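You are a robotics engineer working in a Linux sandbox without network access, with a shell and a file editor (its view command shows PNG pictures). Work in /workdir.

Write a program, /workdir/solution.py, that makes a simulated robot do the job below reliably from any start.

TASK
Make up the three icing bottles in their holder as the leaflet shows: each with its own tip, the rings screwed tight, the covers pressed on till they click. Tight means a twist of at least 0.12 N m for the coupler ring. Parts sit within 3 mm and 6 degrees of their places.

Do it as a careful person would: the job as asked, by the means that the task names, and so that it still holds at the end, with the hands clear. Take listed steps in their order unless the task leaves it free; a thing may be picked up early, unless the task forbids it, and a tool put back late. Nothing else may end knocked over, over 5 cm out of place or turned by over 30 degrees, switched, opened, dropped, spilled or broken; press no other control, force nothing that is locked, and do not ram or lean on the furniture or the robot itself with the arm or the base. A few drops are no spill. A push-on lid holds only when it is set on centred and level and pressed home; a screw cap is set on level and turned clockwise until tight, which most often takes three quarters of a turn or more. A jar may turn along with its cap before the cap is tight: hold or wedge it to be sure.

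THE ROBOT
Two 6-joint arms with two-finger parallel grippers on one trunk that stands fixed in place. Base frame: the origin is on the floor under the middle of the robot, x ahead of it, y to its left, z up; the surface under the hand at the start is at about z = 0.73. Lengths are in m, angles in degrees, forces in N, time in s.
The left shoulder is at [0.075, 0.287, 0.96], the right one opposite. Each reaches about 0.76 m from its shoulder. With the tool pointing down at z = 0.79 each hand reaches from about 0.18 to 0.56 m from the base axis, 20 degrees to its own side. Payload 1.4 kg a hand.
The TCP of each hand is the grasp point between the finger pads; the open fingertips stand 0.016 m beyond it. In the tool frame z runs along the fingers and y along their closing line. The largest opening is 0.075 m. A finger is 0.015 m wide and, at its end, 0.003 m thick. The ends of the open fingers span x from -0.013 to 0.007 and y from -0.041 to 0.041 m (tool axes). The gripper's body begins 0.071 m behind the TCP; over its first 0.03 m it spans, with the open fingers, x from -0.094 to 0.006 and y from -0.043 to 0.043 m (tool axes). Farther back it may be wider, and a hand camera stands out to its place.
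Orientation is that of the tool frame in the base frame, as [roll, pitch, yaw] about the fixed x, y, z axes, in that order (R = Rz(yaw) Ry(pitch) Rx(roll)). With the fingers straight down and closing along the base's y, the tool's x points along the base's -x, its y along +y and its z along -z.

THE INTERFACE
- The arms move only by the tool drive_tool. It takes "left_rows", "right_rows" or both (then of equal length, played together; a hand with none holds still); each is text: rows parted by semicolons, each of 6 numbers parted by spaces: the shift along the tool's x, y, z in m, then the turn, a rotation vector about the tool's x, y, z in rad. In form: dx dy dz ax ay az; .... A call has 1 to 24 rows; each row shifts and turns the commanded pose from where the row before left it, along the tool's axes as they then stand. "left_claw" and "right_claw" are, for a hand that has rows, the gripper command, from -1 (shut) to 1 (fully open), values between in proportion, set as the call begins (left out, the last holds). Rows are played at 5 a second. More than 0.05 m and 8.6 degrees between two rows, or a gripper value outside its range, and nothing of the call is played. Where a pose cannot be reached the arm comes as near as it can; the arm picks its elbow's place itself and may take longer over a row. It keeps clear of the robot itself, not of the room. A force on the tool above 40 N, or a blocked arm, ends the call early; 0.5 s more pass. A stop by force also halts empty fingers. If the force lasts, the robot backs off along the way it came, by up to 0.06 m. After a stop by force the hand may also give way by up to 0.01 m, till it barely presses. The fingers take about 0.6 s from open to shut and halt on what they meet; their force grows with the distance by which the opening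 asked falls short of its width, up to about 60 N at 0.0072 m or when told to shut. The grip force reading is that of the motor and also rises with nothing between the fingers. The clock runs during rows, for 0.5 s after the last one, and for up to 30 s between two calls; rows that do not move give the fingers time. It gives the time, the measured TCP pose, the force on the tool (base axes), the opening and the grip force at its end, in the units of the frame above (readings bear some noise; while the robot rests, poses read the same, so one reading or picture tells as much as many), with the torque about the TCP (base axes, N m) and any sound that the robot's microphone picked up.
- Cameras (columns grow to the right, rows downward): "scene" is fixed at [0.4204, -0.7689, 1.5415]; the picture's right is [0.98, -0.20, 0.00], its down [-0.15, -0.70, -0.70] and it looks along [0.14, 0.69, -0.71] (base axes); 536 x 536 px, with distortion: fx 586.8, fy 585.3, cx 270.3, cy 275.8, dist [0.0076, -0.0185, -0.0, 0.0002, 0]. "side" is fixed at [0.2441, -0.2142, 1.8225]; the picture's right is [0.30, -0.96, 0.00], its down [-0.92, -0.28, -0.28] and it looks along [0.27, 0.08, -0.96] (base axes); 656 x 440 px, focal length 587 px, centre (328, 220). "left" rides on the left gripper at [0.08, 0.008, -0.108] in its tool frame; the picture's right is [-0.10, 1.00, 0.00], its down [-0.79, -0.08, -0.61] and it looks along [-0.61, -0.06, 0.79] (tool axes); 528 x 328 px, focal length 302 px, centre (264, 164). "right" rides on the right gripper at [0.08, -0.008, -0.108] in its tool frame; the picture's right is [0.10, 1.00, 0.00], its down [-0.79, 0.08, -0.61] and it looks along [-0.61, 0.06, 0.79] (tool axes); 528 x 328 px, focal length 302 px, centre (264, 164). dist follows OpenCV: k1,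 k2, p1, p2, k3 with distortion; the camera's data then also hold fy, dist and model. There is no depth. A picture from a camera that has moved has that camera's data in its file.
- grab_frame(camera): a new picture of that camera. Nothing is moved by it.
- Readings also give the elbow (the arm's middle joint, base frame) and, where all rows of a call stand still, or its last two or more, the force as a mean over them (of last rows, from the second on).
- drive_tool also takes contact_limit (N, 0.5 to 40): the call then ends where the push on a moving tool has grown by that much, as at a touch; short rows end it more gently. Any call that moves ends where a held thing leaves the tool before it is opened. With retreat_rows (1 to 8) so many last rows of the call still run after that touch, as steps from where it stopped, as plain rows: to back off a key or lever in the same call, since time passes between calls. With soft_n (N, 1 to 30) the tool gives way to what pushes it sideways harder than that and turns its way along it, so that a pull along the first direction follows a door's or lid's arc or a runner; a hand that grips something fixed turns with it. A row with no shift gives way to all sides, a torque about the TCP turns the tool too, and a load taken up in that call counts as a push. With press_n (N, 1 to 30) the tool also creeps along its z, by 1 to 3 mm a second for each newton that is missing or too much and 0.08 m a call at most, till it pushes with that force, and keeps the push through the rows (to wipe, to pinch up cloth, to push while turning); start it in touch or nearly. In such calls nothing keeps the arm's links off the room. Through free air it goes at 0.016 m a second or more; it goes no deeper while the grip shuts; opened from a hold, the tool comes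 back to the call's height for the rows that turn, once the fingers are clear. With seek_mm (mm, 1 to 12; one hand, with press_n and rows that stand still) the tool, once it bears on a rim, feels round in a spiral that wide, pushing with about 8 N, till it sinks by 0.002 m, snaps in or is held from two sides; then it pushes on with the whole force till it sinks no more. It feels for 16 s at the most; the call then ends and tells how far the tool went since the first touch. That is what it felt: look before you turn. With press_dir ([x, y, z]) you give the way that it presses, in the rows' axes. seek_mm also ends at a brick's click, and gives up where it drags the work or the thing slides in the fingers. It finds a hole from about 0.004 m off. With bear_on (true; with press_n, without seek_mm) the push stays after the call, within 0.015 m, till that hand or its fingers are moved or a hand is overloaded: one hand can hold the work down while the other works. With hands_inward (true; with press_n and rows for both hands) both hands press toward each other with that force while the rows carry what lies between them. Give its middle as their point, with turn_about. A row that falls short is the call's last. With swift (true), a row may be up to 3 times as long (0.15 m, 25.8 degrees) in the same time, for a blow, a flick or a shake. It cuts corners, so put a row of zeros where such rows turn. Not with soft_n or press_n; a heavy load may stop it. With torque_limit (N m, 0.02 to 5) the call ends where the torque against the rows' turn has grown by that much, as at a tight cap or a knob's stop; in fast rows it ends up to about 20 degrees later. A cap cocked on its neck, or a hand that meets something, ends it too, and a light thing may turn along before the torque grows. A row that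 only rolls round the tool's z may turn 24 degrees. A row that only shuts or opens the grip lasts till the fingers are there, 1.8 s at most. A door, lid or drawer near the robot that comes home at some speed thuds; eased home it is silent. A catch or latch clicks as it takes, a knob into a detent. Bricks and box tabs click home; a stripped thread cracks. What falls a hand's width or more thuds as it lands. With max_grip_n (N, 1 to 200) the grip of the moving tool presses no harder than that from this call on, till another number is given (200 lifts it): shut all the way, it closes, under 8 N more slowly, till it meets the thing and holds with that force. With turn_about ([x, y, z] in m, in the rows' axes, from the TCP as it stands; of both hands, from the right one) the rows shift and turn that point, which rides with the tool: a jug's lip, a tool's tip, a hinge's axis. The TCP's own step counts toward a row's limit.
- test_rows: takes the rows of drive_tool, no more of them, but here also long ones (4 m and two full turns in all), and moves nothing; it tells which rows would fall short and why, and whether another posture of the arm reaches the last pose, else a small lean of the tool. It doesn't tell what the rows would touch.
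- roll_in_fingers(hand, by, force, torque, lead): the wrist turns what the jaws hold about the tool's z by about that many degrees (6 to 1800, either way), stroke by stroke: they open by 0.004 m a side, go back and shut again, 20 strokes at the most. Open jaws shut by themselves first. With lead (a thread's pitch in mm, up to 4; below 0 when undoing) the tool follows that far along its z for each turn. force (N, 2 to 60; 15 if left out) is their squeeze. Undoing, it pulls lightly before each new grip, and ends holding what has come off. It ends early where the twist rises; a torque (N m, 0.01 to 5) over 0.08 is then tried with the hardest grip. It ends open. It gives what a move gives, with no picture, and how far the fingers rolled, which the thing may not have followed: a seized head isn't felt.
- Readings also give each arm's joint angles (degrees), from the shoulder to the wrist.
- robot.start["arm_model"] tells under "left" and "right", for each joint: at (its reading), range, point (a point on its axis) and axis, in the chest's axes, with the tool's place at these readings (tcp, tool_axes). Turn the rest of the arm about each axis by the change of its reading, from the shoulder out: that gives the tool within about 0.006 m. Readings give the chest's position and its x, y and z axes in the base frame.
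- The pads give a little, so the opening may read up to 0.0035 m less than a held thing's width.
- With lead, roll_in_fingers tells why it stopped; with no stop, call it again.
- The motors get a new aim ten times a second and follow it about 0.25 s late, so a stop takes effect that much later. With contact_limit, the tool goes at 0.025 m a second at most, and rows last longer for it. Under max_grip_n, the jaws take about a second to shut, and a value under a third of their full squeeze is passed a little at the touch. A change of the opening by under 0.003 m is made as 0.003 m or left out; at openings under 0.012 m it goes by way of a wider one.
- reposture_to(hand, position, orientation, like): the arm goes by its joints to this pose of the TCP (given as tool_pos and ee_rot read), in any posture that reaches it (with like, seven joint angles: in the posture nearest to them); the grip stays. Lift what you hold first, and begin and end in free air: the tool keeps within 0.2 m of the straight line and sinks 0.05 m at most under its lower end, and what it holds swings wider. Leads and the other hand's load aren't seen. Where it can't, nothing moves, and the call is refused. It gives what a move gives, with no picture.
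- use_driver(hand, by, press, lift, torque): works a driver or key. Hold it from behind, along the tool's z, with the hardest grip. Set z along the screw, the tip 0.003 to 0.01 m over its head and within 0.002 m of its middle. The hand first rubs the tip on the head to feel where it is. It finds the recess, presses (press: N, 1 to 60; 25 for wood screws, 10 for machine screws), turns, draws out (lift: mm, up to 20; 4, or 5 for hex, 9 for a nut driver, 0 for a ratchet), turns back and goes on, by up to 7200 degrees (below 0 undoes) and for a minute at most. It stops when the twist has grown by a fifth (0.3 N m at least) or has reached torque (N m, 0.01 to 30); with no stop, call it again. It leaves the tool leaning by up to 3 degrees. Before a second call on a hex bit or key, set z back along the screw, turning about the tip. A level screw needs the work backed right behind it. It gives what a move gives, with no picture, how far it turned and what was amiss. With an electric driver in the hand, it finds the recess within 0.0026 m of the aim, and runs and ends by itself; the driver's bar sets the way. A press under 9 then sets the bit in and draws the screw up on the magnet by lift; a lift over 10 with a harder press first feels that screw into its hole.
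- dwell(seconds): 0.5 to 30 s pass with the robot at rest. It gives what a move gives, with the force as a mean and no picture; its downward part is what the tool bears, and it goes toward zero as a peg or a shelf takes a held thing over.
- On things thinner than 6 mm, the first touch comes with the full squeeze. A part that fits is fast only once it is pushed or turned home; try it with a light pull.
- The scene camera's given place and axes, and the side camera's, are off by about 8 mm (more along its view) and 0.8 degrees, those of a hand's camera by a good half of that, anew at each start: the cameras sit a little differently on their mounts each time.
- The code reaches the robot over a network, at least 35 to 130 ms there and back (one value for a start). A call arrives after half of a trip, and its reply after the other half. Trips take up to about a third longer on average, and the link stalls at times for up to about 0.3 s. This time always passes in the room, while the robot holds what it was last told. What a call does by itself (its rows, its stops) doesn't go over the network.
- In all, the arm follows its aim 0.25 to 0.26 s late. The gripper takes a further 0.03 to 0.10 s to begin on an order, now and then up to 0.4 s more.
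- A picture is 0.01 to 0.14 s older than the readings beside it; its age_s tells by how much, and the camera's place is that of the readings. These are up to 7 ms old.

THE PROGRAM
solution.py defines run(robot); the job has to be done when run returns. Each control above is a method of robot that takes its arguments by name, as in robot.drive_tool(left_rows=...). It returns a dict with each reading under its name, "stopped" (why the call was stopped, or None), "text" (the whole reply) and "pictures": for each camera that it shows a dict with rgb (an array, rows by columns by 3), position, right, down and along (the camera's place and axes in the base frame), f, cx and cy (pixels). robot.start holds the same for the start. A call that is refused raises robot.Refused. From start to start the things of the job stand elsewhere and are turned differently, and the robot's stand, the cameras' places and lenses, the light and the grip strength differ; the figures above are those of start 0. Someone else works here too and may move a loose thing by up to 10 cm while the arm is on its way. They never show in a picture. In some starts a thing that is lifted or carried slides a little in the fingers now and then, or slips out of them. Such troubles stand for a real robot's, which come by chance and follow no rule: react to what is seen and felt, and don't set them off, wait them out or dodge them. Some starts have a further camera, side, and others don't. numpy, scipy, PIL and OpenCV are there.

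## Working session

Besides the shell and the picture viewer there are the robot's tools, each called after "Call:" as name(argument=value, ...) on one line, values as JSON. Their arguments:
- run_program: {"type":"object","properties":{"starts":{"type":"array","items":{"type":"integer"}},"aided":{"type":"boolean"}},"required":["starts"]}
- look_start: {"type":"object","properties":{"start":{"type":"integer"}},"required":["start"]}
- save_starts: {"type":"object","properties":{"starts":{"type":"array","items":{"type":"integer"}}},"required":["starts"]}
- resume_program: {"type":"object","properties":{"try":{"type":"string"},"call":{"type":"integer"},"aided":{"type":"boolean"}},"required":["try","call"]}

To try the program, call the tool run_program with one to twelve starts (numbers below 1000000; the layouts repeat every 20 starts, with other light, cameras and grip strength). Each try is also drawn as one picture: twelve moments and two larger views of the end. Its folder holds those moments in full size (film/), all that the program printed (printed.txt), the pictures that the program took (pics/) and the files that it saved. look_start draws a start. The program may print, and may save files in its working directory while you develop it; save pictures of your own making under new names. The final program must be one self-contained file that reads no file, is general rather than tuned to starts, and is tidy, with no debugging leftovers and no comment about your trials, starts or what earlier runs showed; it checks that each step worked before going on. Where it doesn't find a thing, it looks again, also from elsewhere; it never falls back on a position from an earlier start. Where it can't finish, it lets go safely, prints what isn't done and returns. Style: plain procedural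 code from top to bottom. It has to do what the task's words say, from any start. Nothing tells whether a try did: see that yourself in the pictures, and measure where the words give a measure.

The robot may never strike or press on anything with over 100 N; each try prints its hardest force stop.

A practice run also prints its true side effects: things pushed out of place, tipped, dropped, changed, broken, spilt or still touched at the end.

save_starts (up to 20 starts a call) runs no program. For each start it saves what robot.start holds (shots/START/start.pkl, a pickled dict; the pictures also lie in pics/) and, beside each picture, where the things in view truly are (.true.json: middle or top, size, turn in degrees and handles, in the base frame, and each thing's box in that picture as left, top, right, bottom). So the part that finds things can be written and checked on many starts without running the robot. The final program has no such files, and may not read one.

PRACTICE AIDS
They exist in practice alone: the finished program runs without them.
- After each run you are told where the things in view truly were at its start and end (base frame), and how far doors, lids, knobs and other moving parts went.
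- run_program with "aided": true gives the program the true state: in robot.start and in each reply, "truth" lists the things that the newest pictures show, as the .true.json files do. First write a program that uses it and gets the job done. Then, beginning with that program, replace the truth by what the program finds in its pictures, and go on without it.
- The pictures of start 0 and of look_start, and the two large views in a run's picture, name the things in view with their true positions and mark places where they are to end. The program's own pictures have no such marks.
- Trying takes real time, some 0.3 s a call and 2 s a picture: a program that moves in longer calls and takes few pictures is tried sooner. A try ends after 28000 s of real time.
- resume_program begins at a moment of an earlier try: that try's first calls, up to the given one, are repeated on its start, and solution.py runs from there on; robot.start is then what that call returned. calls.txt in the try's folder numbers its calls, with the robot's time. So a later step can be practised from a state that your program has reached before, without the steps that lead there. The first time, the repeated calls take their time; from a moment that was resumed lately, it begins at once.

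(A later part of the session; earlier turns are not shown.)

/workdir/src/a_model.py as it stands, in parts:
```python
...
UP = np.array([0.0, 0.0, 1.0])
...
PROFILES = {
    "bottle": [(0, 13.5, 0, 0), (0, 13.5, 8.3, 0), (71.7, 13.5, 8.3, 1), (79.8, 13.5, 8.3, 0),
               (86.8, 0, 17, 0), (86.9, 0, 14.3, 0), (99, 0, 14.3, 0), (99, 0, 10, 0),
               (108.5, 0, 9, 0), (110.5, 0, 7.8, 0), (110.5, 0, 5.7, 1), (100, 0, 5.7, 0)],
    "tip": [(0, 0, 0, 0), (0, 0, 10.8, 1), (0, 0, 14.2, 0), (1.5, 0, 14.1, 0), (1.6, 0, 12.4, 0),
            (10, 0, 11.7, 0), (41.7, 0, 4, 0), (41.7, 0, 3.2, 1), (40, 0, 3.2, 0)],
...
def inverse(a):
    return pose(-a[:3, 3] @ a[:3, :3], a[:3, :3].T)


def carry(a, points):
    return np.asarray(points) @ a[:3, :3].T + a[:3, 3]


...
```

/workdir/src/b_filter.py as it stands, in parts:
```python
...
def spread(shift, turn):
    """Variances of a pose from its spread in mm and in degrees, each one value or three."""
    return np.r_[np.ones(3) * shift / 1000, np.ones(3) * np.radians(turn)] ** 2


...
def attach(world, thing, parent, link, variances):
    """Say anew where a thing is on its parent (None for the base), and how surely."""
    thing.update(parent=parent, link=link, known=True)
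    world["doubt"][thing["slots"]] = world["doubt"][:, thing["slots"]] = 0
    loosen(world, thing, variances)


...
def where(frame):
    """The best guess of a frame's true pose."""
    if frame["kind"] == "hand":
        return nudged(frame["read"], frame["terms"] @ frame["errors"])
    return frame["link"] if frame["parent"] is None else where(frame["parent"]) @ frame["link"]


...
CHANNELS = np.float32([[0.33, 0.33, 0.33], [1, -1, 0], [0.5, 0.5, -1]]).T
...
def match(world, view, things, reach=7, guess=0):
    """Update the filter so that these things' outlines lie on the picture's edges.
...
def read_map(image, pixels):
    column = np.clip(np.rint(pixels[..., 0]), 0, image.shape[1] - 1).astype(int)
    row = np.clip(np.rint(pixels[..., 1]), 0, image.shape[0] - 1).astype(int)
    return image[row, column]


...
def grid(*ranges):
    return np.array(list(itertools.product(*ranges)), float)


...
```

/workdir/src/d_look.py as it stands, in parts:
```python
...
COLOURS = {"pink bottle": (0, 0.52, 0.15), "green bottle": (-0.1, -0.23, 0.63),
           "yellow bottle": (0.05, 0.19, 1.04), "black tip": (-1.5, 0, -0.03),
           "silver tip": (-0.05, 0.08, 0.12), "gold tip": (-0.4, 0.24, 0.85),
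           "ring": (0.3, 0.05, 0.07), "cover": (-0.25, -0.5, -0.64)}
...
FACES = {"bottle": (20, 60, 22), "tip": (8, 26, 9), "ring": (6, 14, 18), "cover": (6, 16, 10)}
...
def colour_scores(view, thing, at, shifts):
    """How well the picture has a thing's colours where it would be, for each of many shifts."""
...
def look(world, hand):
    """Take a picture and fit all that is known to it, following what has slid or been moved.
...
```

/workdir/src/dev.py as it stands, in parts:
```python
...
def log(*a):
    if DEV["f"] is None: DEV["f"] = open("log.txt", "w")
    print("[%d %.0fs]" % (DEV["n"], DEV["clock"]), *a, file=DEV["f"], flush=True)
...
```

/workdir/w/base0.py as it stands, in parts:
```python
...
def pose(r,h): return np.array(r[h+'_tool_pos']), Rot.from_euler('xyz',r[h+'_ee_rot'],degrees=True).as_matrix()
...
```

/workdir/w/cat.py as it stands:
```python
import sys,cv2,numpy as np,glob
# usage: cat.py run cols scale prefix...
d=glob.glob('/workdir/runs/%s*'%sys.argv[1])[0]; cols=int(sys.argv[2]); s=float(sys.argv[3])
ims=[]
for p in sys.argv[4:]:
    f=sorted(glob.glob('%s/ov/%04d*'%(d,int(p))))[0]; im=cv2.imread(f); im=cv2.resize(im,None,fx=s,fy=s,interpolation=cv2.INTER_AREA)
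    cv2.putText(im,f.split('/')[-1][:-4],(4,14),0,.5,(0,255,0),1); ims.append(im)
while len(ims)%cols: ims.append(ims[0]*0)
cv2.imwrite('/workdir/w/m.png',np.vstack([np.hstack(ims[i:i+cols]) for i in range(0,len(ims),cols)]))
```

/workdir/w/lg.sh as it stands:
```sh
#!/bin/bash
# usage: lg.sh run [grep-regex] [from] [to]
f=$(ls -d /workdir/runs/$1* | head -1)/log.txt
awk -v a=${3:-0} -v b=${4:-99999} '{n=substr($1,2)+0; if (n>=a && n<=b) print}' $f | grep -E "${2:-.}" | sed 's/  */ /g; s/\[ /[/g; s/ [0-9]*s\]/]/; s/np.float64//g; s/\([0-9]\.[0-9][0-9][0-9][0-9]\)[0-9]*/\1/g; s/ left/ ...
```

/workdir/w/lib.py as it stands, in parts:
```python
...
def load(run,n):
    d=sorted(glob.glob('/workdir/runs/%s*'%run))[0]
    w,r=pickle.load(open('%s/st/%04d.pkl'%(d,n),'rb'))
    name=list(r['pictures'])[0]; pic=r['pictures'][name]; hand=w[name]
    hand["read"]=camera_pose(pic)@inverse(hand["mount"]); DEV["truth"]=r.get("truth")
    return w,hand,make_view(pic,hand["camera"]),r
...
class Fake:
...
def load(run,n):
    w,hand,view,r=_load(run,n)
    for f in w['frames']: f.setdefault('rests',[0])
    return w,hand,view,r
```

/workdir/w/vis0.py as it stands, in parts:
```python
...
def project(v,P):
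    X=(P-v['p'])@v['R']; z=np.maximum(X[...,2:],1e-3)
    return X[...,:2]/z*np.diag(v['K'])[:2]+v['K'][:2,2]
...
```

Call:
run_program(starts=[410,411,412,413], aided=true)

```text
start 410: the program ran to its end; ended at 1530 s after 436 calls; force stops 0; side effects: none; picture: runs/039_start410/film.png
truly, at the start (base frame, m): marble bottle holder middle [0.532, 0.035, 0.761], turned -90.0 degrees; pink icing bottle middle [0.582, 0.335, 0.793], turned -84.0 degrees; gold piping tip middle [0.597, -0.15, 0.759], turned -90.0 degrees; green icing bottle middle [0.542, 0.235, 0.793], turned -99.0 degrees; silver piping tip middle [0.447, -0.15, 0.759], turned -90.0 degrees; yellow icing bottle middle [0.472, 0.335, 0.793], turned -76.0 degrees; black piping tip middle [0.522, -0.15, 0.759], turned -90.0 degrees; coupler ring middle [0.447, -0.22, 0.746], turned 180.0 degrees; tip cover middle [0.447, -0.285, 0.748], turned 180.0 degrees; coupler ring middle [0.522, -0.22, 0.746], turned 180.0 degrees; tip cover middle [0.522, -0.285, 0.748], turned 180.0 degrees; coupler ring middle [0.597, -0.22, 0.746], turned 180.0 degrees; tip cover middle [0.597, -0.285, 0.748], turned 180.0 degrees; bottle board middle [0.522, 0.035, 0.734], turned -90.0 degrees
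truly, at the end (base frame, m): marble bottle holder middle [0.532, 0.035, 0.761], turned -90.0 degrees; pink icing bottle middle [0.531, 0.116, 0.802], turned -90.0 degrees; gold piping tip middle [0.597, -0.15, 0.759], turned -90.0 degrees; green icing bottle middle [0.531, 0.034, 0.802], turned -90.0 degrees; silver piping tip middle [0.428, -0.152, 0.759], turned -108.0 degrees; yellow icing bottle middle [0.531, -0.046, 0.802], turned -90.0 degrees; black piping tip middle [0.322, -0.155, 0.751], turned 47.0 degrees; coupler ring middle [0.447, -0.22, 0.746], turned 180.0 degrees; tip cover middle [0.447, -0.285, 0.748], turned 180.0 degrees; coupler ring middle [0.522, -0.22, 0.746], turned 180.0 degrees; tip cover middle [0.522, -0.285, 0.748], turned 180.0 degrees; coupler ring middle [0.597, -0.22, 0.746], turned 180.0 degrees; tip cover middle [0.597, -0.285, 0.748], turned 180.0 degrees; bottle board middle [0.522, 0.035, 0.734], turned -90.0 degrees
Stopped: the black tip is not to be found
Not done: black tip onto the yellow bottle, silver tip onto the green bottle, gold tip onto the pink bottle, ring 1 onto the yellow bottle, ring 3 onto the green bottle, ring 2 onto the pink bottle, cover 2 onto the yellow bottle, cover 1 onto the green bottle, cover 3 onto the pink bottle

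start 411: the program ran to its end; ended at 1378 s after 738 calls; force stops 0; side effects: none; picture: runs/039_start411/film.png
truly, at the start (base frame, m): marble bottle holder middle [0.532, 0.035, 0.761], turned -90.0 degrees; pink icing bottle middle [0.582, 0.335, 0.793], turned -84.0 degrees; gold piping tip middle [0.597, -0.15, 0.759], turned -90.0 degrees; green icing bottle middle [0.542, 0.235, 0.793], turned -99.0 degrees; silver piping tip middle [0.447, -0.15, 0.759], turned -90.0 degrees; yellow icing bottle middle [0.472, 0.335, 0.793], turned -76.0 degrees; black piping tip middle [0.522, -0.15, 0.759], turned -90.0 degrees; coupler ring middle [0.447, -0.22, 0.746], turned 180.0 degrees; tip cover middle [0.447, -0.285, 0.748], turned 180.0 degrees; coupler ring middle [0.522, -0.22, 0.746], turned 180.0 degrees; tip cover middle [0.522, -0.285, 0.748], turned 180.0 degrees; coupler ring middle [0.597, -0.22, 0.746], turned 180.0 degrees; tip cover middle [0.597, -0.285, 0.748], turned 180.0 degrees; bottle board middle [0.522, 0.035, 0.734], turned -90.0 degrees
truly, at the end (base frame, m): marble bottle holder middle [0.532, 0.035, 0.761], turned -90.0 degrees; pink icing bottle middle [0.531, 0.117, 0.802], turned -90.0 degrees; gold piping tip middle [0.531, 0.117, 0.868], turned -100.0 degrees; green icing bottle middle [0.533, 0.034, 0.802], turned -90.0 degrees; silver piping tip middle [0.533, 0.035, 0.868], turned 7.0 degrees; yellow icing bottle middle [0.533, -0.047, 0.802], turned -91.0 degrees; black piping tip middle [0.532, -0.046, 0.868], turned -78.0 degrees; coupler ring middle [0.531, 0.117, 0.853], turned -150.0 degrees; tip cover middle [0.532, 0.118, 0.886], turned -119.0 degrees; coupler ring middle [0.532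, 0.034, 0.853], turned -144.0 degrees; tip cover middle [0.532, 0.035, 0.886], turned -151.0 degrees; coupler ring middle [0.533, -0.047, 0.853], turned -168.0 degrees; tip cover middle [0.533, -0.046, 0.886], turned -160.0 degrees; bottle board middle [0.522, 0.035, 0.734], turned -90.0 degrees

start 412: the program ran to its end; ended at 1751 s after 615 calls; force stops 0; side effects: none; picture: runs/039_start412/film.png
truly, at the start (base frame, m): marble bottle holder middle [0.532, 0.035, 0.761], turned -90.0 degrees; pink icing bottle middle [0.582, 0.335, 0.793], turned -84.0 degrees; gold piping tip middle [0.597, -0.15, 0.759], turned -90.0 degrees; green icing bottle middle [0.542, 0.235, 0.793], turned -99.0 degrees; silver piping tip middle [0.447, -0.15, 0.759], turned -90.0 degrees; yellow icing bottle middle [0.472, 0.335, 0.793], turned -76.0 degrees; black piping tip middle [0.522, -0.15, 0.759], turned -90.0 degrees; coupler ring middle [0.447, -0.22, 0.746], turned 180.0 degrees; tip cover middle [0.447, -0.285, 0.748], turned 180.0 degrees; coupler ring middle [0.522, -0.22, 0.746], turned 180.0 degrees; tip cover middle [0.522, -0.285, 0.748], turned 180.0 degrees; coupler ring middle [0.597, -0.22, 0.746], turned 180.0 degrees; tip cover middle [0.597, -0.285, 0.748], turned 180.0 degrees; bottle board middle [0.522, 0.035, 0.734], turned -90.0 degrees
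truly, at the end (base frame, m): marble bottle holder middle [0.532, 0.035, 0.761], turned -90.0 degrees; pink icing bottle middle [0.532, 0.116, 0.802], turned -90.0 degrees; gold piping tip middle [0.32, -0.152, 0.751], turned 18.0 degrees; green icing bottle middle [0.533, 0.035, 0.802], turned -90.0 degrees; silver piping tip middle [0.534, 0.034, 0.868], turned 1.0 degrees; yellow icing bottle middle [0.531, -0.047, 0.802], turned -90.0 degrees; black piping tip middle [0.532, -0.046, 0.868], turned -86.0 degrees; coupler ring middle [0.447, -0.22, 0.746], turned 180.0 degrees; tip cover middle [0.447, -0.285, 0.748], turned 180.0 degrees; coupler ring middle [0.522, -0.22, 0.746], turned 180.0 degrees; tip cover middle [0.522, -0.285, 0.748], turned 180.0 degrees; coupler ring middle [0.597, -0.22, 0.746], turned 180.0 degrees; tip cover middle [0.597, -0.285, 0.748], turned 180.0 degrees; bottle board middle [0.522, 0.035, 0.734], turned -90.0 degrees
Stopped: the gold tip is not to be found
Not done: gold tip onto the pink bottle, ring 2 onto the yellow bottle, ring 1 onto the green bottle, ring 3 onto the pink bottle, cover 3 onto the yellow bottle, cover 1 onto the green bottle, cover 2 onto the pink bottle

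start 413: the program ran to its end; ended at 1288 s after 412 calls; force stops 0; side effects: none; picture: runs/039_start413/film.png
truly, at the start (base frame, m): marble bottle holder middle [0.532, 0.035, 0.761], turned -90.0 degrees; pink icing bottle middle [0.582, 0.335, 0.793], turned -84.0 degrees; gold piping tip middle [0.597, -0.15, 0.759], turned -90.0 degrees; green icing bottle middle [0.542, 0.235, 0.793], turned -99.0 degrees; silver piping tip middle [0.447, -0.15, 0.759], turned -90.0 degrees; yellow icing bottle middle [0.472, 0.335, 0.793], turned -76.0 degrees; black piping tip middle [0.522, -0.15, 0.759], turned -90.0 degrees; coupler ring middle [0.447, -0.22, 0.746], turned 180.0 degrees; tip cover middle [0.447, -0.285, 0.748], turned 180.0 degrees; coupler ring middle [0.522, -0.22, 0.746], turned 180.0 degrees; tip cover middle [0.522, -0.285, 0.748], turned 180.0 degrees; coupler ring middle [0.597, -0.22, 0.746], turned 180.0 degrees; tip cover middle [0.597, -0.285, 0.748], turned 180.0 degrees; bottle board middle [0.522, 0.035, 0.734], turned -90.0 degrees
truly, at the end (base frame, m): marble bottle holder middle [0.532, 0.035, 0.761], turned -90.0 degrees; pink icing bottle middle [0.532, 0.116, 0.802], turned -90.0 degrees; gold piping tip middle [0.597, -0.15, 0.759], turned -90.0 degrees; green icing bottle middle [0.531, 0.034, 0.802], turned -90.0 degrees; silver piping tip middle [0.447, -0.15, 0.759], turned -90.0 degrees; yellow icing bottle middle [0.532, -0.048, 0.802], turned -92.0 degrees; black piping tip middle [0.32, -0.152, 0.751], turned -133.0 degrees; coupler ring middle [0.447, -0.22, 0.746], turned 180.0 degrees; tip cover middle [0.447, -0.285, 0.748], turned 180.0 degrees; coupler ring middle [0.525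, -0.222, 0.746], turned 179.0 degrees; tip cover middle [0.522, -0.285, 0.748], turned 180.0 degrees; coupler ring middle [0.597, -0.22, 0.746], turned 180.0 degrees; tip cover middle [0.597, -0.285, 0.748], turned 180.0 degrees; bottle board middle [0.522, 0.035, 0.734], turned -90.0 degrees
Stopped: the black tip is not to be found
Not done: black tip onto the yellow bottle, silver tip onto the green bottle, gold tip onto the pink bottle, ring 1 onto the yellow bottle, ring 3 onto the green bottle, ring 2 onto the pink bottle, cover 2 onto the yellow bottle, cover 1 onto the green bottle, cover 3 onto the pink bottle
```

```bash
cd /workdir && W=210 w/lg.sh 039_start413 "." 170 262 | grep -v "^\[[0-9]*\] [a-z][a-z0-9] est" | head -70
```

```text
[171] look look_for_missing R [0.3 0.4 -0.4] [0.1 0.1 0. ] ho:72 bo:84 r1:87 r2:93 r3:88 c1:91 c2:91 c3:88 yb:78 gb:73 st:63 pb:71 gt:79 1.1s
[171] find (0) black tip beat 0.00 -> 0.82 bt est [474.9 -187.1 758.9] lean 0.0 true-est [0.1 0.1 0.1] yaw -89.0 tilt 0
[172] watch (1) [460.1 -16.7 851.4] yaw -84.7 lean 130.0
[173] look search L [2.1 1.5 0.2] [0.5 -0.5 0.3] ho:55 bo:83 r2:79 r3:76 c1:92 c3:93 yb:72 bt:78 gb:72 st:82 1.7s
[173] find (0) black tip beat 0.78 -> 0.83 bt est [475.1 -186.2 758.9] lean 0.0 true-est [-0.1 -0.8 0.1] yaw -89.0 tilt 0
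[173] search (6) bt est [475.1 -186.2 758.9] lean 0.0 true-est [-0.1 -0.8 0.1] yaw -89.0 tilt 0
[175] plan_carry (0) black tip ('right', '[472.4 -186.7 761. ] yaw 80.0 lean 155.0', 20)
[178] look take R [-2.6 -1.8 -0.1] [-0.1 -0.4 -0.2] ho:67 bo:84 r1:92 r2:94 r3:94 yb:87 bt:79 gb:73 st:80 gt:74 1.1s
[180] look take R [-1.1 -0.7 -0.1] [-0.1 -0.2 0. ] ho:78 bo:83 r1:87 r2:87 r3:92 bt:77 st:80 gt:74 0.9s
[183] settle (2) R at [472.6 -187.2 761.5] yaw 80.0 lean 155.0 miss [-0.5 -0.3 -0.5] [0. 0.3 0. ] lag [-2.3 0.5 -3.3] [0.3 0.6 -0. ] F [-0.1, -0.3, 0.1] w 47.9 g 0.1
[184] set_jaws (1) R at [471.4 -187.2 759.7] yaw 79.9 lean 155.1 lag [-1.1 0.5 -1.5] [0.3 0.2 0. ] F [0.2, -0.2, -0.8] w 22.9 g 6.4
[185] set_jaws (1) R at [471.1 -187.3 759.8] yaw 80.0 lean 155.2 lag [-0.8 0.6 -1.6] [0.4 -0.1 -0. ] F [-0.7, 0.2, -0.8] w 22.7 g 14.9
[187] look take R [-0.9 -0.3 -0.4] [0. -0.1 0.1] ho:67 bo:84 r1:85 r2:87 r3:91 bt:74 st:82 gt:73 0.9s
[187] FAULT drop black tip
[193] TROUBLE the black tip slipped out
[195] free_hands (2) done
[197] find (0) ring 3 beat 0.55 -> 0.91 r3 est [525. -222. 745.8] lean 0.0 true-est [0. 0. 0.2] yaw 179.0 tilt 0
[197] look look_for_missing R [-0.2 0.2 -0.4] [-0. -0. -0.] ho:71 bo:85 r1:88 r2:92 r3:91 c1:91 c2:91 c3:89 yb:77 gb:74 st:61 pb:71 gt:75 1.5s
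[197] find (0) black tip beat 0.00 -> 0.86 bt est [546. -162.7 746.7] lean 104.0 true-est [-0. -0.3 0.3] yaw 176.0 tilt 103
[198] watch (1) [421.4 32.3 899.1] yaw -54.8 lean 130.1
[199] look search L [0.2 1. 0.5] [-0. -0.1 0.3] ho:69 bo:78 r1:73 r2:86 r3:75 c1:93 c2:92 c3:93 yb:72 bt:78 gb:68 st:77 1.1s
[199] find (0) black tip beat 0.78 -> {} bt est [546. -162.7 746.7] lean 104.0 true-est [-0. -0.3 0.3] yaw 176.0 tilt 103
[199] search (4) bt est [546. -162.7 746.7] lean 104.0 true-est [-0. -0.3 0.3] yaw 176.0 tilt 103
[201] plan_carry (0) black tip None
[201] plan_rescue (0) black tip at [538.6 -136.8 752. ] yaw -75.6 lean 104.0: R hold 1 [544.2 -158.5 756.2] yaw 104.4 lean 140.0
[204] look take R [-2.1 -2.2 -1.2] [-0.1 -0.1 -0. ] ho:69 bo:81 r2:77 r3:91 yb:72 bt:73 st:84 gt:70 0.9s
[206] look take R [-1.2 -1.1 -0.3] [0. -0.2 0. ] ho:72 bo:84 r1:92 r2:76 r3:82 yb:83 bt:73 st:84 gt:65 1.3s
[208] settle (1) R at [545.2 -158.7 756.4] yaw 104.3 lean 139.9 miss [-0.5 0. -0.2] [-0.1 -0.2 0.1] lag [-0.3 0.2 -2.5] [0.3 0. 0. ] F [4.0, 0.0, -0.3] w 38.0 g 0.1
[209] set_jaws (1) R at [544.7 -158.5 756.4] yaw 104.6 lean 139.8 lag [0.3 0. -2.6] [0.3 -0.4 -0.3] F [-0.4, -0.2, -0.1] w 23.0 g 6.5
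[210] set_jaws (1) R at [544.1 -157.2 755.1] yaw 104.5 lean 139.6 lag [0.8 -1.3 -1.2] [-0. -0. -0.2] F [0.3, 0.4, -0.2] w 22.7 g 14.7
[212] look take R [-1. -0.5 -0.6] [0.1 -0.3 0. ] ho:70 bo:83 r1:92 r2:81 r3:84 yb:89 bt:65 st:86 gt:66 1.5s
[214] look set_down R [-1.2 -0.9 -0.4] [-0.1 -0.1 0.1] ho:71 bo:85 r2:76 r3:95 yb:62 bt:65 gb:66 st:82 gt:67 1.0s
[214] plan_set_down (0) [320. -150. 757.] yaw 90.0 lean 140.0 load [320. -149.7 735.5] yaw -89.4 lean 22.8
[217] REPLY drive_tool None ["left hand out of reach, approached as far as the arm can: row 6 (row 6: the arm would meet the robot's body; short by 0.017 m and 1.0 degrees)"]
[218] watch (2) [247.9 287.9 930.7] yaw -9.1 lean 155.3
[219] look set_down R [0.3 0.2 -2.7] [0.3 0.5 -0.4] bo:84 r2:90 bt:64 st:78 1.0s
[220] find (0) ring 1 beat 0.28 -> {} r1 est [597. -220. 745.6] lean 0.0 true-est [0. -0. 0.4] yaw 180.0 tilt 0
[220] find (0) ring 3 beat 0.31 -> {} r3 est [524.9 -222. 745.7] lean 0.0 true-est [0.1 0. 0.3] yaw 179.0 tilt 0
[220] find (0) cover 2 beat 0.46 -> {} c2 est [596.8 -284.8 747.6] lean 0.0 true-est [0.2 -0.2 0.4] yaw 180.0 tilt 0
[220] look set_down L [0.1 0. -0.1] [0. -0.2 0.2] ho:62 bo:81 r1:12 r3:16 c2:31 yb:74 gb:73 st:13 pb:70 gt:25 2.3s
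[225] lower (5) bearing 1.3 R at [319.3 -150.7 763.4] yaw 90.2 lean 140.0 miss [0.7 0.7 -0.4] [0. -0. -0.2] lag [0.1 -0.5 -1.4] [-0.4 -0.2 -0.1] F [1.3, 2.1, -0.9] w 22.7 g 14.6
[226] look set_down R [-0.6 -1.2 -0.6] [0.1 -0. -0.1] bo:86 r2:88 bt:65 st:90 1.1s
[227] find (0) ring 1 beat 0.60 -> {} r1 est [597. -219.9 745.6] lean 0.0 true-est [0. -0.1 0.4] yaw 180.0 tilt 0
[227] find (0) ring 3 beat 0.56 -> {} r3 est [524.9 -222. 745.7] lean 0.0 true-est [0.1 -0. 0.3] yaw 179.0 tilt 0
[227] find (0) cover 2 beat 0.26 -> {} c2 est [596.8 -284.7 747.6] lean 0.0 true-est [0.2 -0.3 0.4] yaw 180.0 tilt 0
[227] look set_down L [0.2 -0.2 -0.2] [0. -0.1 0. ] ho:64 bo:82 r1:45 r3:41 c2:11 yb:73 gb:75 st:23 pb:70 gt:63 2.2s
[237] lower (10) bearing 10.6 R at [319.7 -150.2 757.6] yaw 90.1 lean 139.7 miss [0.3 0.2 -0.8] [0.3 -0.3 -0.1] lag [1.4 2.5 -10.8] [2. -0.8 -0.9] F [-0.3, 1.3, 3.2] w 22.7 g 14.2
[244] look look_for_missing R [-0.7 0.2 -0.5] [-0.1 0. 0. ] ho:72 bo:85 r1:89 r2:92 r3:87 c1:91 c2:91 c3:90 yb:77 gb:80 st:71 pb:77 gt:77 1.1s
[246] look look_for_missing R [-0.5 0.7 -0. ] [-0.1 0. 0.1] ho:71 bo:83 r1:90 r2:93 r3:91 c1:91 c2:91 c3:87 yb:76 gb:73 st:59 pb:76 gt:74 1.1s
[248] look look_for_missing R [0.9 0.1 -0.7] [-0.2 -0.1 -0. ] ho:74 bo:87 r2:87 r3:92 c1:91 c3:91 yb:84 st:68 pb:81 gt:88 1.1s
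[250] look look_for_missing R [-0.3 0.2 0. ] [-0. -0.1 0.2] ho:66 bo:82 r1:89 r2:94 r3:92 c1:90 c2:91 c3:86 yb:77 gb:75 st:57 gt:75 1.0s
[252] look look_for_missing R [0.2 0.2 -0.3] [-0.2 -0.2 0.3] ho:66 bo:84 r2:93 r3:92 yb:80 st:67 gt:83 0.7s
[254] look look_for_missing R [-0.4 0.1 -0.8] [-0.1 0.2 -0. ] ho:77 bo:81 r1:91 yb:80 gb:83 pb:81 gt:80 1.1s
[256] look look_for_missing R [-0.5 0.9 0.1] [-0. 0. 0.2] ho:69 bo:81 r1:92 r3:93 c1:88 c2:88 yb:84 gb:79 st:63 gt:81 0.8s
[258] look look_for_missing R [-0.8 -0.5 -0.2] [-0.1 -0.1 -0.1] ho:73 bo:82 yb:82 gb:73 pb:70 gt:79 0.9s
[261] look look_for_missing L [0.4 -0.3 0.3] [-0.1 -0.2 -0. ] ho:74 bo:85 r1:77 r2:81 r3:75 c1:91 c2:91 c3:92 yb:72 gb:73 st:68 pb:75 gt:75 0.8s
```

```bash
cd /workdir && python3 w/cat.py 039_start413 3 0.45 219 220 226 244 246 261
```

```text
(no output)
```

View /workdir/w/m.png

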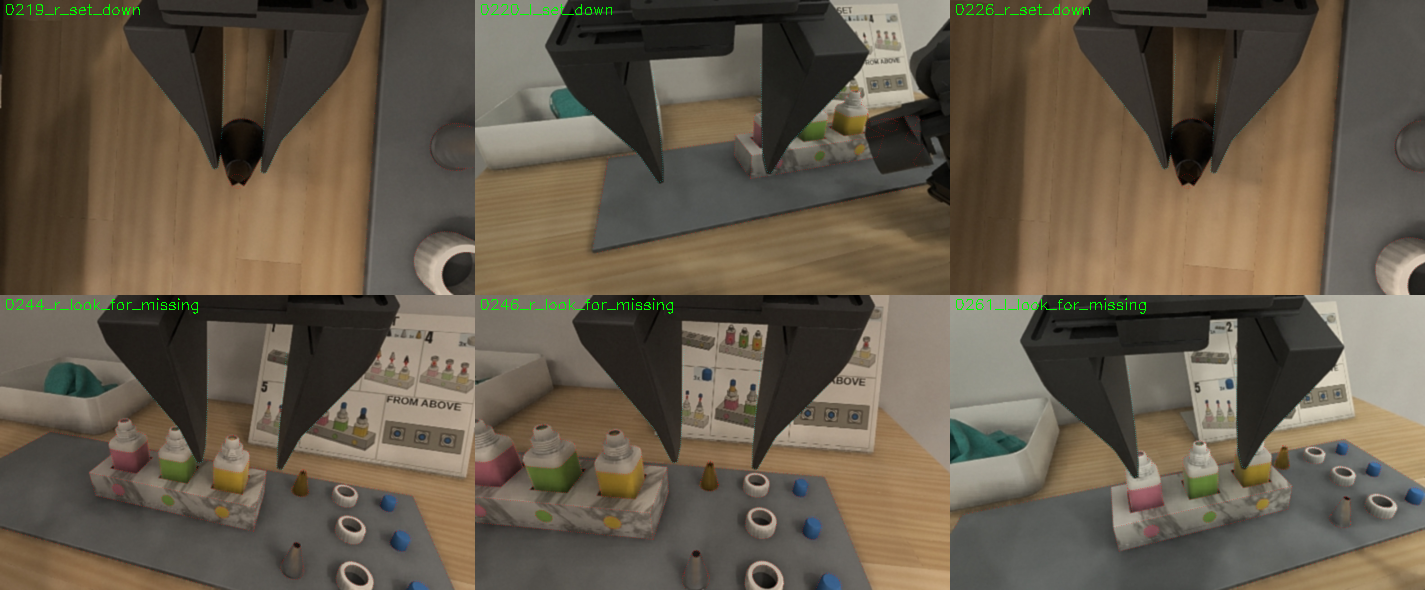

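```bash
cd /workdir && python3 w/cat.py 039_start413 3 0.45 248 250 252 254 256 258; W=210 w/lg.sh 039_start413 "TROUBLE|REPLY" 240 420 | head -20
```

```text
[275] TROUBLE the black tip is not to be found
[309] TROUBLE the black tip is not to be found
[343] TROUBLE the black tip is not to be found
[377] TROUBLE the black tip is not to be found
[411] TROUBLE the black tip is not to be found
```

View /workdir/w/m.png

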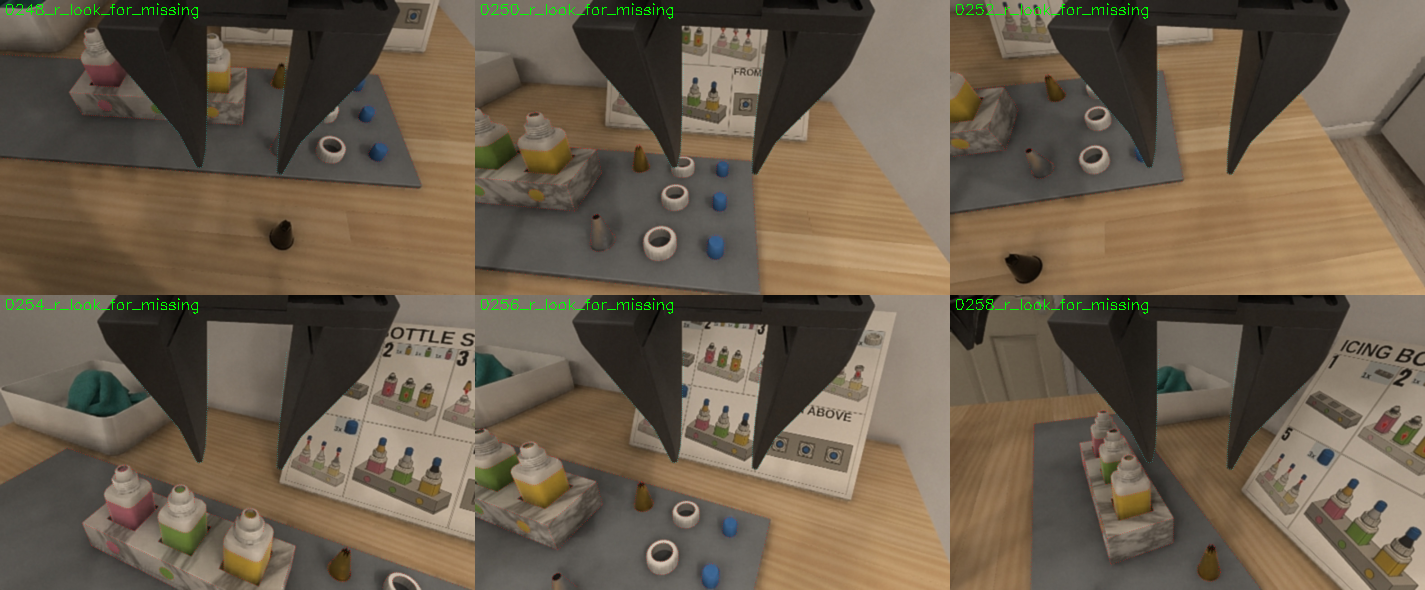

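```bash
cd /workdir && cat > w/t35.py <<'E'
exec(open('/workdir/w/lib.py').read())
for run in sys.argv[1:]:
    d=sorted(glob.glob('/workdir/runs/%s*'%run))[0]; cnt=0
    for n in sorted(int(f[-8:-4]) for f in glob.glob(d+'/st/*.pkl')):
        w,hand,view,r=load(run,n)
        T=[t for t in r.get('truth') or [] if t['centre'][0]<0.38 and t.get('foot_top_z',[1])[0]<0.7315 and t.get('tilt',99)<3 and ('tip' in t['name'] or 'ring' in t['name'])]
        if not T or hand['held'] or hand['camera']['grey'] is None: continue
        T=T[0]; name=T['name'].split()[0]+' tip' if 'piping' in T['name'] else 'cover 1' if 'cover' in T['name'] else 'ring 1'
        thing=w[name]; w['robot']=Fake(); w['robot'].reply=r; look(w,hand)
        at=where(w['holder'])@pose((T['centre'][0]-.532,T['centre'][1]-.035,-.008))
        attach(w,thing,None,at,spread((2,2,.1),(.05,.05,0))); f=match(w,view,[thing])
        if not f or f[name][1]<20: continue
        at=where(thing); eye=where(hand['camera']); low, high, radius = FACES[thing['kind']]
        height, angle = grid(np.linspace(low, high, 3), (-0.4, 0, 0.4)).T
        angle = angle + np.arctan2(*carry(inverse(at), eye[:3, 3])[1::-1])
        pts=carry(at,np.r_[np.c_[radius * np.cos(angle), radius * np.sin(angle), height],[UP*PROFILES[thing['kind']][-2][0]]]/1000)
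        c=lambda p: np.log((read_map(view['image'],project(view,eye,p))+4)/(view['camera']['grey']+4))@CHANNELS
        col=c(pts); a=np.arange(12)*np.pi/6; wood=np.median(c(carry(at,np.c_[np.cos(a),np.sin(a),0*a]*.03)),0)
        key=name if name in COLOURS else thing['kind']; R=lambda v:np.round(v.astype(float),2).tolist()
        print(run,n,hand['name'][0],name,'%.2f/%d'%f[name],'col %.2f'%colour_scores(view,thing,at,np.zeros((1,3)))[0],'diff',R(np.median(col[:-1],0)-COLOURS[key]),'sd',R(col[:-1].std(0)),'wood',R(wood),'top %.2f'%col[-1,0])
        cnt+=1
        if cnt>=6: break
E
python3 w/t35.py 039_start410 039_start411 039_start412 039_start413; for r in 410 411 412; do echo == $r; W=190 w/lg.sh 039_start$r "TROUBLE|FAULT|plan_rescue|plan_set|search \(|REPLY" | head -40; done
```

```text
039_start410 238 r black tip 0.81/56 col 0.06 diff [0.28, 0.21, 0.47] sd [0.08, 0.02, 0.05] wood [0.2, 0.18, 0.37] top -1.33
039_start410 242 r black tip 0.85/66 col 0.06 diff [0.3, 0.22, 0.43] sd [0.06, 0.03, 0.03] wood [0.22, 0.19, 0.38] top -1.53
039_start410 255 l black tip 0.91/42 col 0.10 diff [0.21, 0.2, 0.4] sd [0.05, 0.02, 0.04] wood [0.23, 0.17, 0.37] top -2.71
039_start410 259 l black tip 0.86/45 col 0.20 diff [0.18, 0.19, 0.34] sd [0.08, 0.04, 0.07] wood [0.25, 0.16, 0.34] top -0.12
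039_start410 272 r black tip 0.81/56 col 0.05 diff [0.3, 0.2, 0.5] sd [0.07, 0.03, 0.03] wood [0.21, 0.17, 0.38] top -1.35
039_start410 276 r black tip 0.82/61 col 0.07 diff [0.33, 0.19, 0.45] sd [0.05, 0.02, 0.02] wood [0.24, 0.18, 0.37] top -1.72
039_start411 299 r silver tip 0.78/54 col 0.42 diff [0.1, 0.11, 0.26] sd [0.04, 0.01, 0.01] wood [0.34, 0.19, 0.38] top -0.65
039_start411 301 l silver tip 0.90/52 col 0.81 diff [-0.08, 0.05, 0.12] sd [0.04, 0.02, 0.04] wood [0.21, 0.17, 0.33] top -0.52
039_start411 306 l silver tip 0.75/115 col 0.44 diff [0.17, 0.11, 0.25] sd [0.03, 0.01, 0.02] wood [0.22, 0.2, 0.38] top -1.06
039_start411 308 l silver tip 0.79/131 col 0.54 diff [0.13, 0.1, 0.22] sd [0.03, 0.02, 0.03] wood [0.1, 0.2, 0.38] top -1.10
039_start412 289 r silver tip 0.75/56 col 0.48 diff [-0.0, 0.11, 0.26] sd [0.04, 0.01, 0.03] wood [0.14, 0.2, 0.37] top -0.77
039_start412 291 l silver tip 0.93/54 col 0.83 diff [-0.11, 0.03, 0.12] sd [0.04, 0.02, 0.04] wood [0.07, 0.17, 0.34] top -1.33
039_start412 296 l silver tip 0.77/111 col 0.52 diff [-0.05, 0.1, 0.23] sd [0.03, 0.01, 0.02] wood [-0.05, 0.19, 0.38] top -1.31
039_start412 298 l silver tip 0.81/125 col 0.56 diff [-0.09, 0.09, 0.23] sd [0.06, 0.02, 0.03] wood [-0.19, 0.19, 0.38] top -1.37
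039_start412 417 r gold tip 0.73/56 col 0.12 diff [-0.01, 0.16, 0.42] sd [0.03, 0.01, 0.03] wood [0.13, 0.19, 0.38] top -0.91
039_start412 421 r gold tip 0.79/65 col 0.08 diff [0.03, 0.17, 0.51] sd [0.05, 0.01, 0.05] wood [0.21, 0.2, 0.39] top -1.17
039_start413 248 r black tip 0.76/54 col 0.02 diff [0.37, 0.24, 0.54] sd [0.05, 0.02, 0.04] wood [0.33, 0.2, 0.4] top -1.39
039_start413 252 r black tip 0.81/64 col 0.04 diff [0.29, 0.23, 0.47] sd [0.06, 0.03, 0.02] wood [0.33, 0.19, 0.39] top -1.65
039_start413 265 l black tip 0.84/59 col 0.10 diff [0.2, 0.21, 0.42] sd [0.06, 0.02, 0.03] wood [0.21, 0.19, 0.39] top -2.65
039_start413 269 l black tip 0.86/42 col 0.20 diff [0.16, 0.2, 0.36] sd [0.08, 0.04, 0.07] wood [0.24, 0.18, 0.33] top 0.38
039_start413 282 r black tip 0.77/54 col 0.04 diff [0.41, 0.23, 0.48] sd [0.05, 0.02, 0.02] wood [0.33, 0.2, 0.38] top -1.32
039_start413 286 r black tip 0.81/64 col 0.04 diff [0.3, 0.23, 0.48] sd [0.07, 0.03, 0.04] wood [0.33, 0.19, 0.39] top -1.89
== 410
[172] FAULT drop black tip
[178] TROUBLE the black tip slipped out
[194] search (14) bt est [467.4 -142.7 746.8] lean 104.0 true-est [-0.4 -0.3 0.2] yaw -95.0 tilt 104
[196] plan_rescue (0) black tip at [487.3 -140.5 752. ] yaw -171.5 lean 104.0: R hold 1 [464. -144. 754.7] yaw 8.5 lean 130.0
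[210] plan_set_down (0) [320. -150. 756.3] yaw 90.0 lean 140.0 load [320.1 -154.2 733.2] yaw -90.2 lean 13.2
[213] REPLY drive_tool None ["left hand out of reach, approached as far as the arm can: row 6 (row 6: the arm would meet the robot's body; short by 0.006 m and 0.0 degrees)"]
[265] TROUBLE the black tip is not to be found
[299] TROUBLE the black tip is not to be found
[333] TROUBLE the black tip is not to be found
[367] TROUBLE the black tip is not to be found
[401] TROUBLE the black tip is not to be found
[435] TROUBLE the black tip is not to be found
== 411
[219] FAULT drop silver tip
[225] TROUBLE the silver tip slipped out
[248] search (21) st est [407.2 -172.9 746.9] lean 104.0 true-est [0.8 -0.1 0.1] yaw -61.0 tilt 103
[250] plan_rescue (0) silver tip at [422.7 -165.8 752. ] yaw -158.2 lean 104.0: R hold 1 [400.8 -174.6 754.7] yaw 21.8 lean 130.0
[265] plan_set_down (0) [320. -150. 758.2] yaw 90.0 lean 140.0 load [319.7 -152.5 733.3] yaw -89.9 lean 13.5
[268] REPLY drive_tool None ["left hand out of reach, approached as far as the arm can: row 6 (row 6: the arm would meet the robot's body; short by 0.021 m and 2.0 degrees)"]
[301] search (8) st est [327.5 -155.4 750.9] lean 0.0 true-est [-0.5 0.4 0.1] yaw -16.0 tilt 0
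[473] FAULT drop ring 3
[479] TROUBLE the ring 3 slipped out
[487] search (6) r3 est [513.3 -233.2 745.9] lean 0.0 true-est [-0.3 0.2 0.1] yaw 176.0 tilt 0
[685] FAULT drop cover 2
[691] TROUBLE the cover 2 slipped out
[699] search (6) c2 est [430.6 -268.2 747.9] lean 0.0 true-est [0.4 0.2 0.1] yaw -158.0 tilt 0
== 412
[205] FAULT drop silver tip
[211] TROUBLE the silver tip slipped out
[236] search (23) st est [368.7 -115.1 738.8] lean 104.0 true-est [1.3 0.1 0.2] yaw 13.0 tilt 103
[238] plan_rescue (0) silver tip at [368.5 -94.4 744. ] yaw -82.9 lean 104.0: R hold 1 [371.3 -117.2 747.4] yaw 97.1 lean 135.0
[251] plan_set_down (0) [320. -150. 757.3] yaw 90.0 lean 140.0 load [320.1 -151.3 734.3] yaw -90.4 lean 17.8
[254] REPLY drive_tool None ["left hand out of reach, approached as far as the arm can: row 6 (row 6: the arm would meet the robot's body; short by 0.027 m and 2.0 degrees)"]
[291] search (8) st est [320.1 -156.4 750.9] lean 0.0 true-est [-0.1 0.4 0.1] yaw -15.0 tilt 0
[347] FAULT drop gold tip
[353] TROUBLE the gold tip slipped out
[363] search (8) gt est [545.3 -177.7 746.7] lean 104.0 true-est [-0.3 -0.3 0.3] yaw -38.0 tilt 103
[365] plan_rescue (0) gold tip at [558.1 -159.9 752. ] yaw -122.5 lean 104.0: R hold 1 [546.1 -178.7 756.2] yaw 57.5 lean 140.0
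[380] plan_set_down (0) [320. -150. 757.2] yaw 90.0 lean 140.0 load [320.1 -150. 735.7] yaw -90.8 lean 23.5
[383] REPLY drive_tool None ["left hand out of reach, approached as far as the arm can: row 6 (row 6: the arm would meet the robot's body; short by 0.029 m and 2.0 degrees)"]
[444] TROUBLE the gold tip is not to be found
[478] TROUBLE the gold tip is not to be found
[512] TROUBLE the gold tip is not to be found
[546] TROUBLE the gold tip is not to be found
[580] TROUBLE the gold tip is not to be found
[614] TROUBLE the gold tip is not to be found
```

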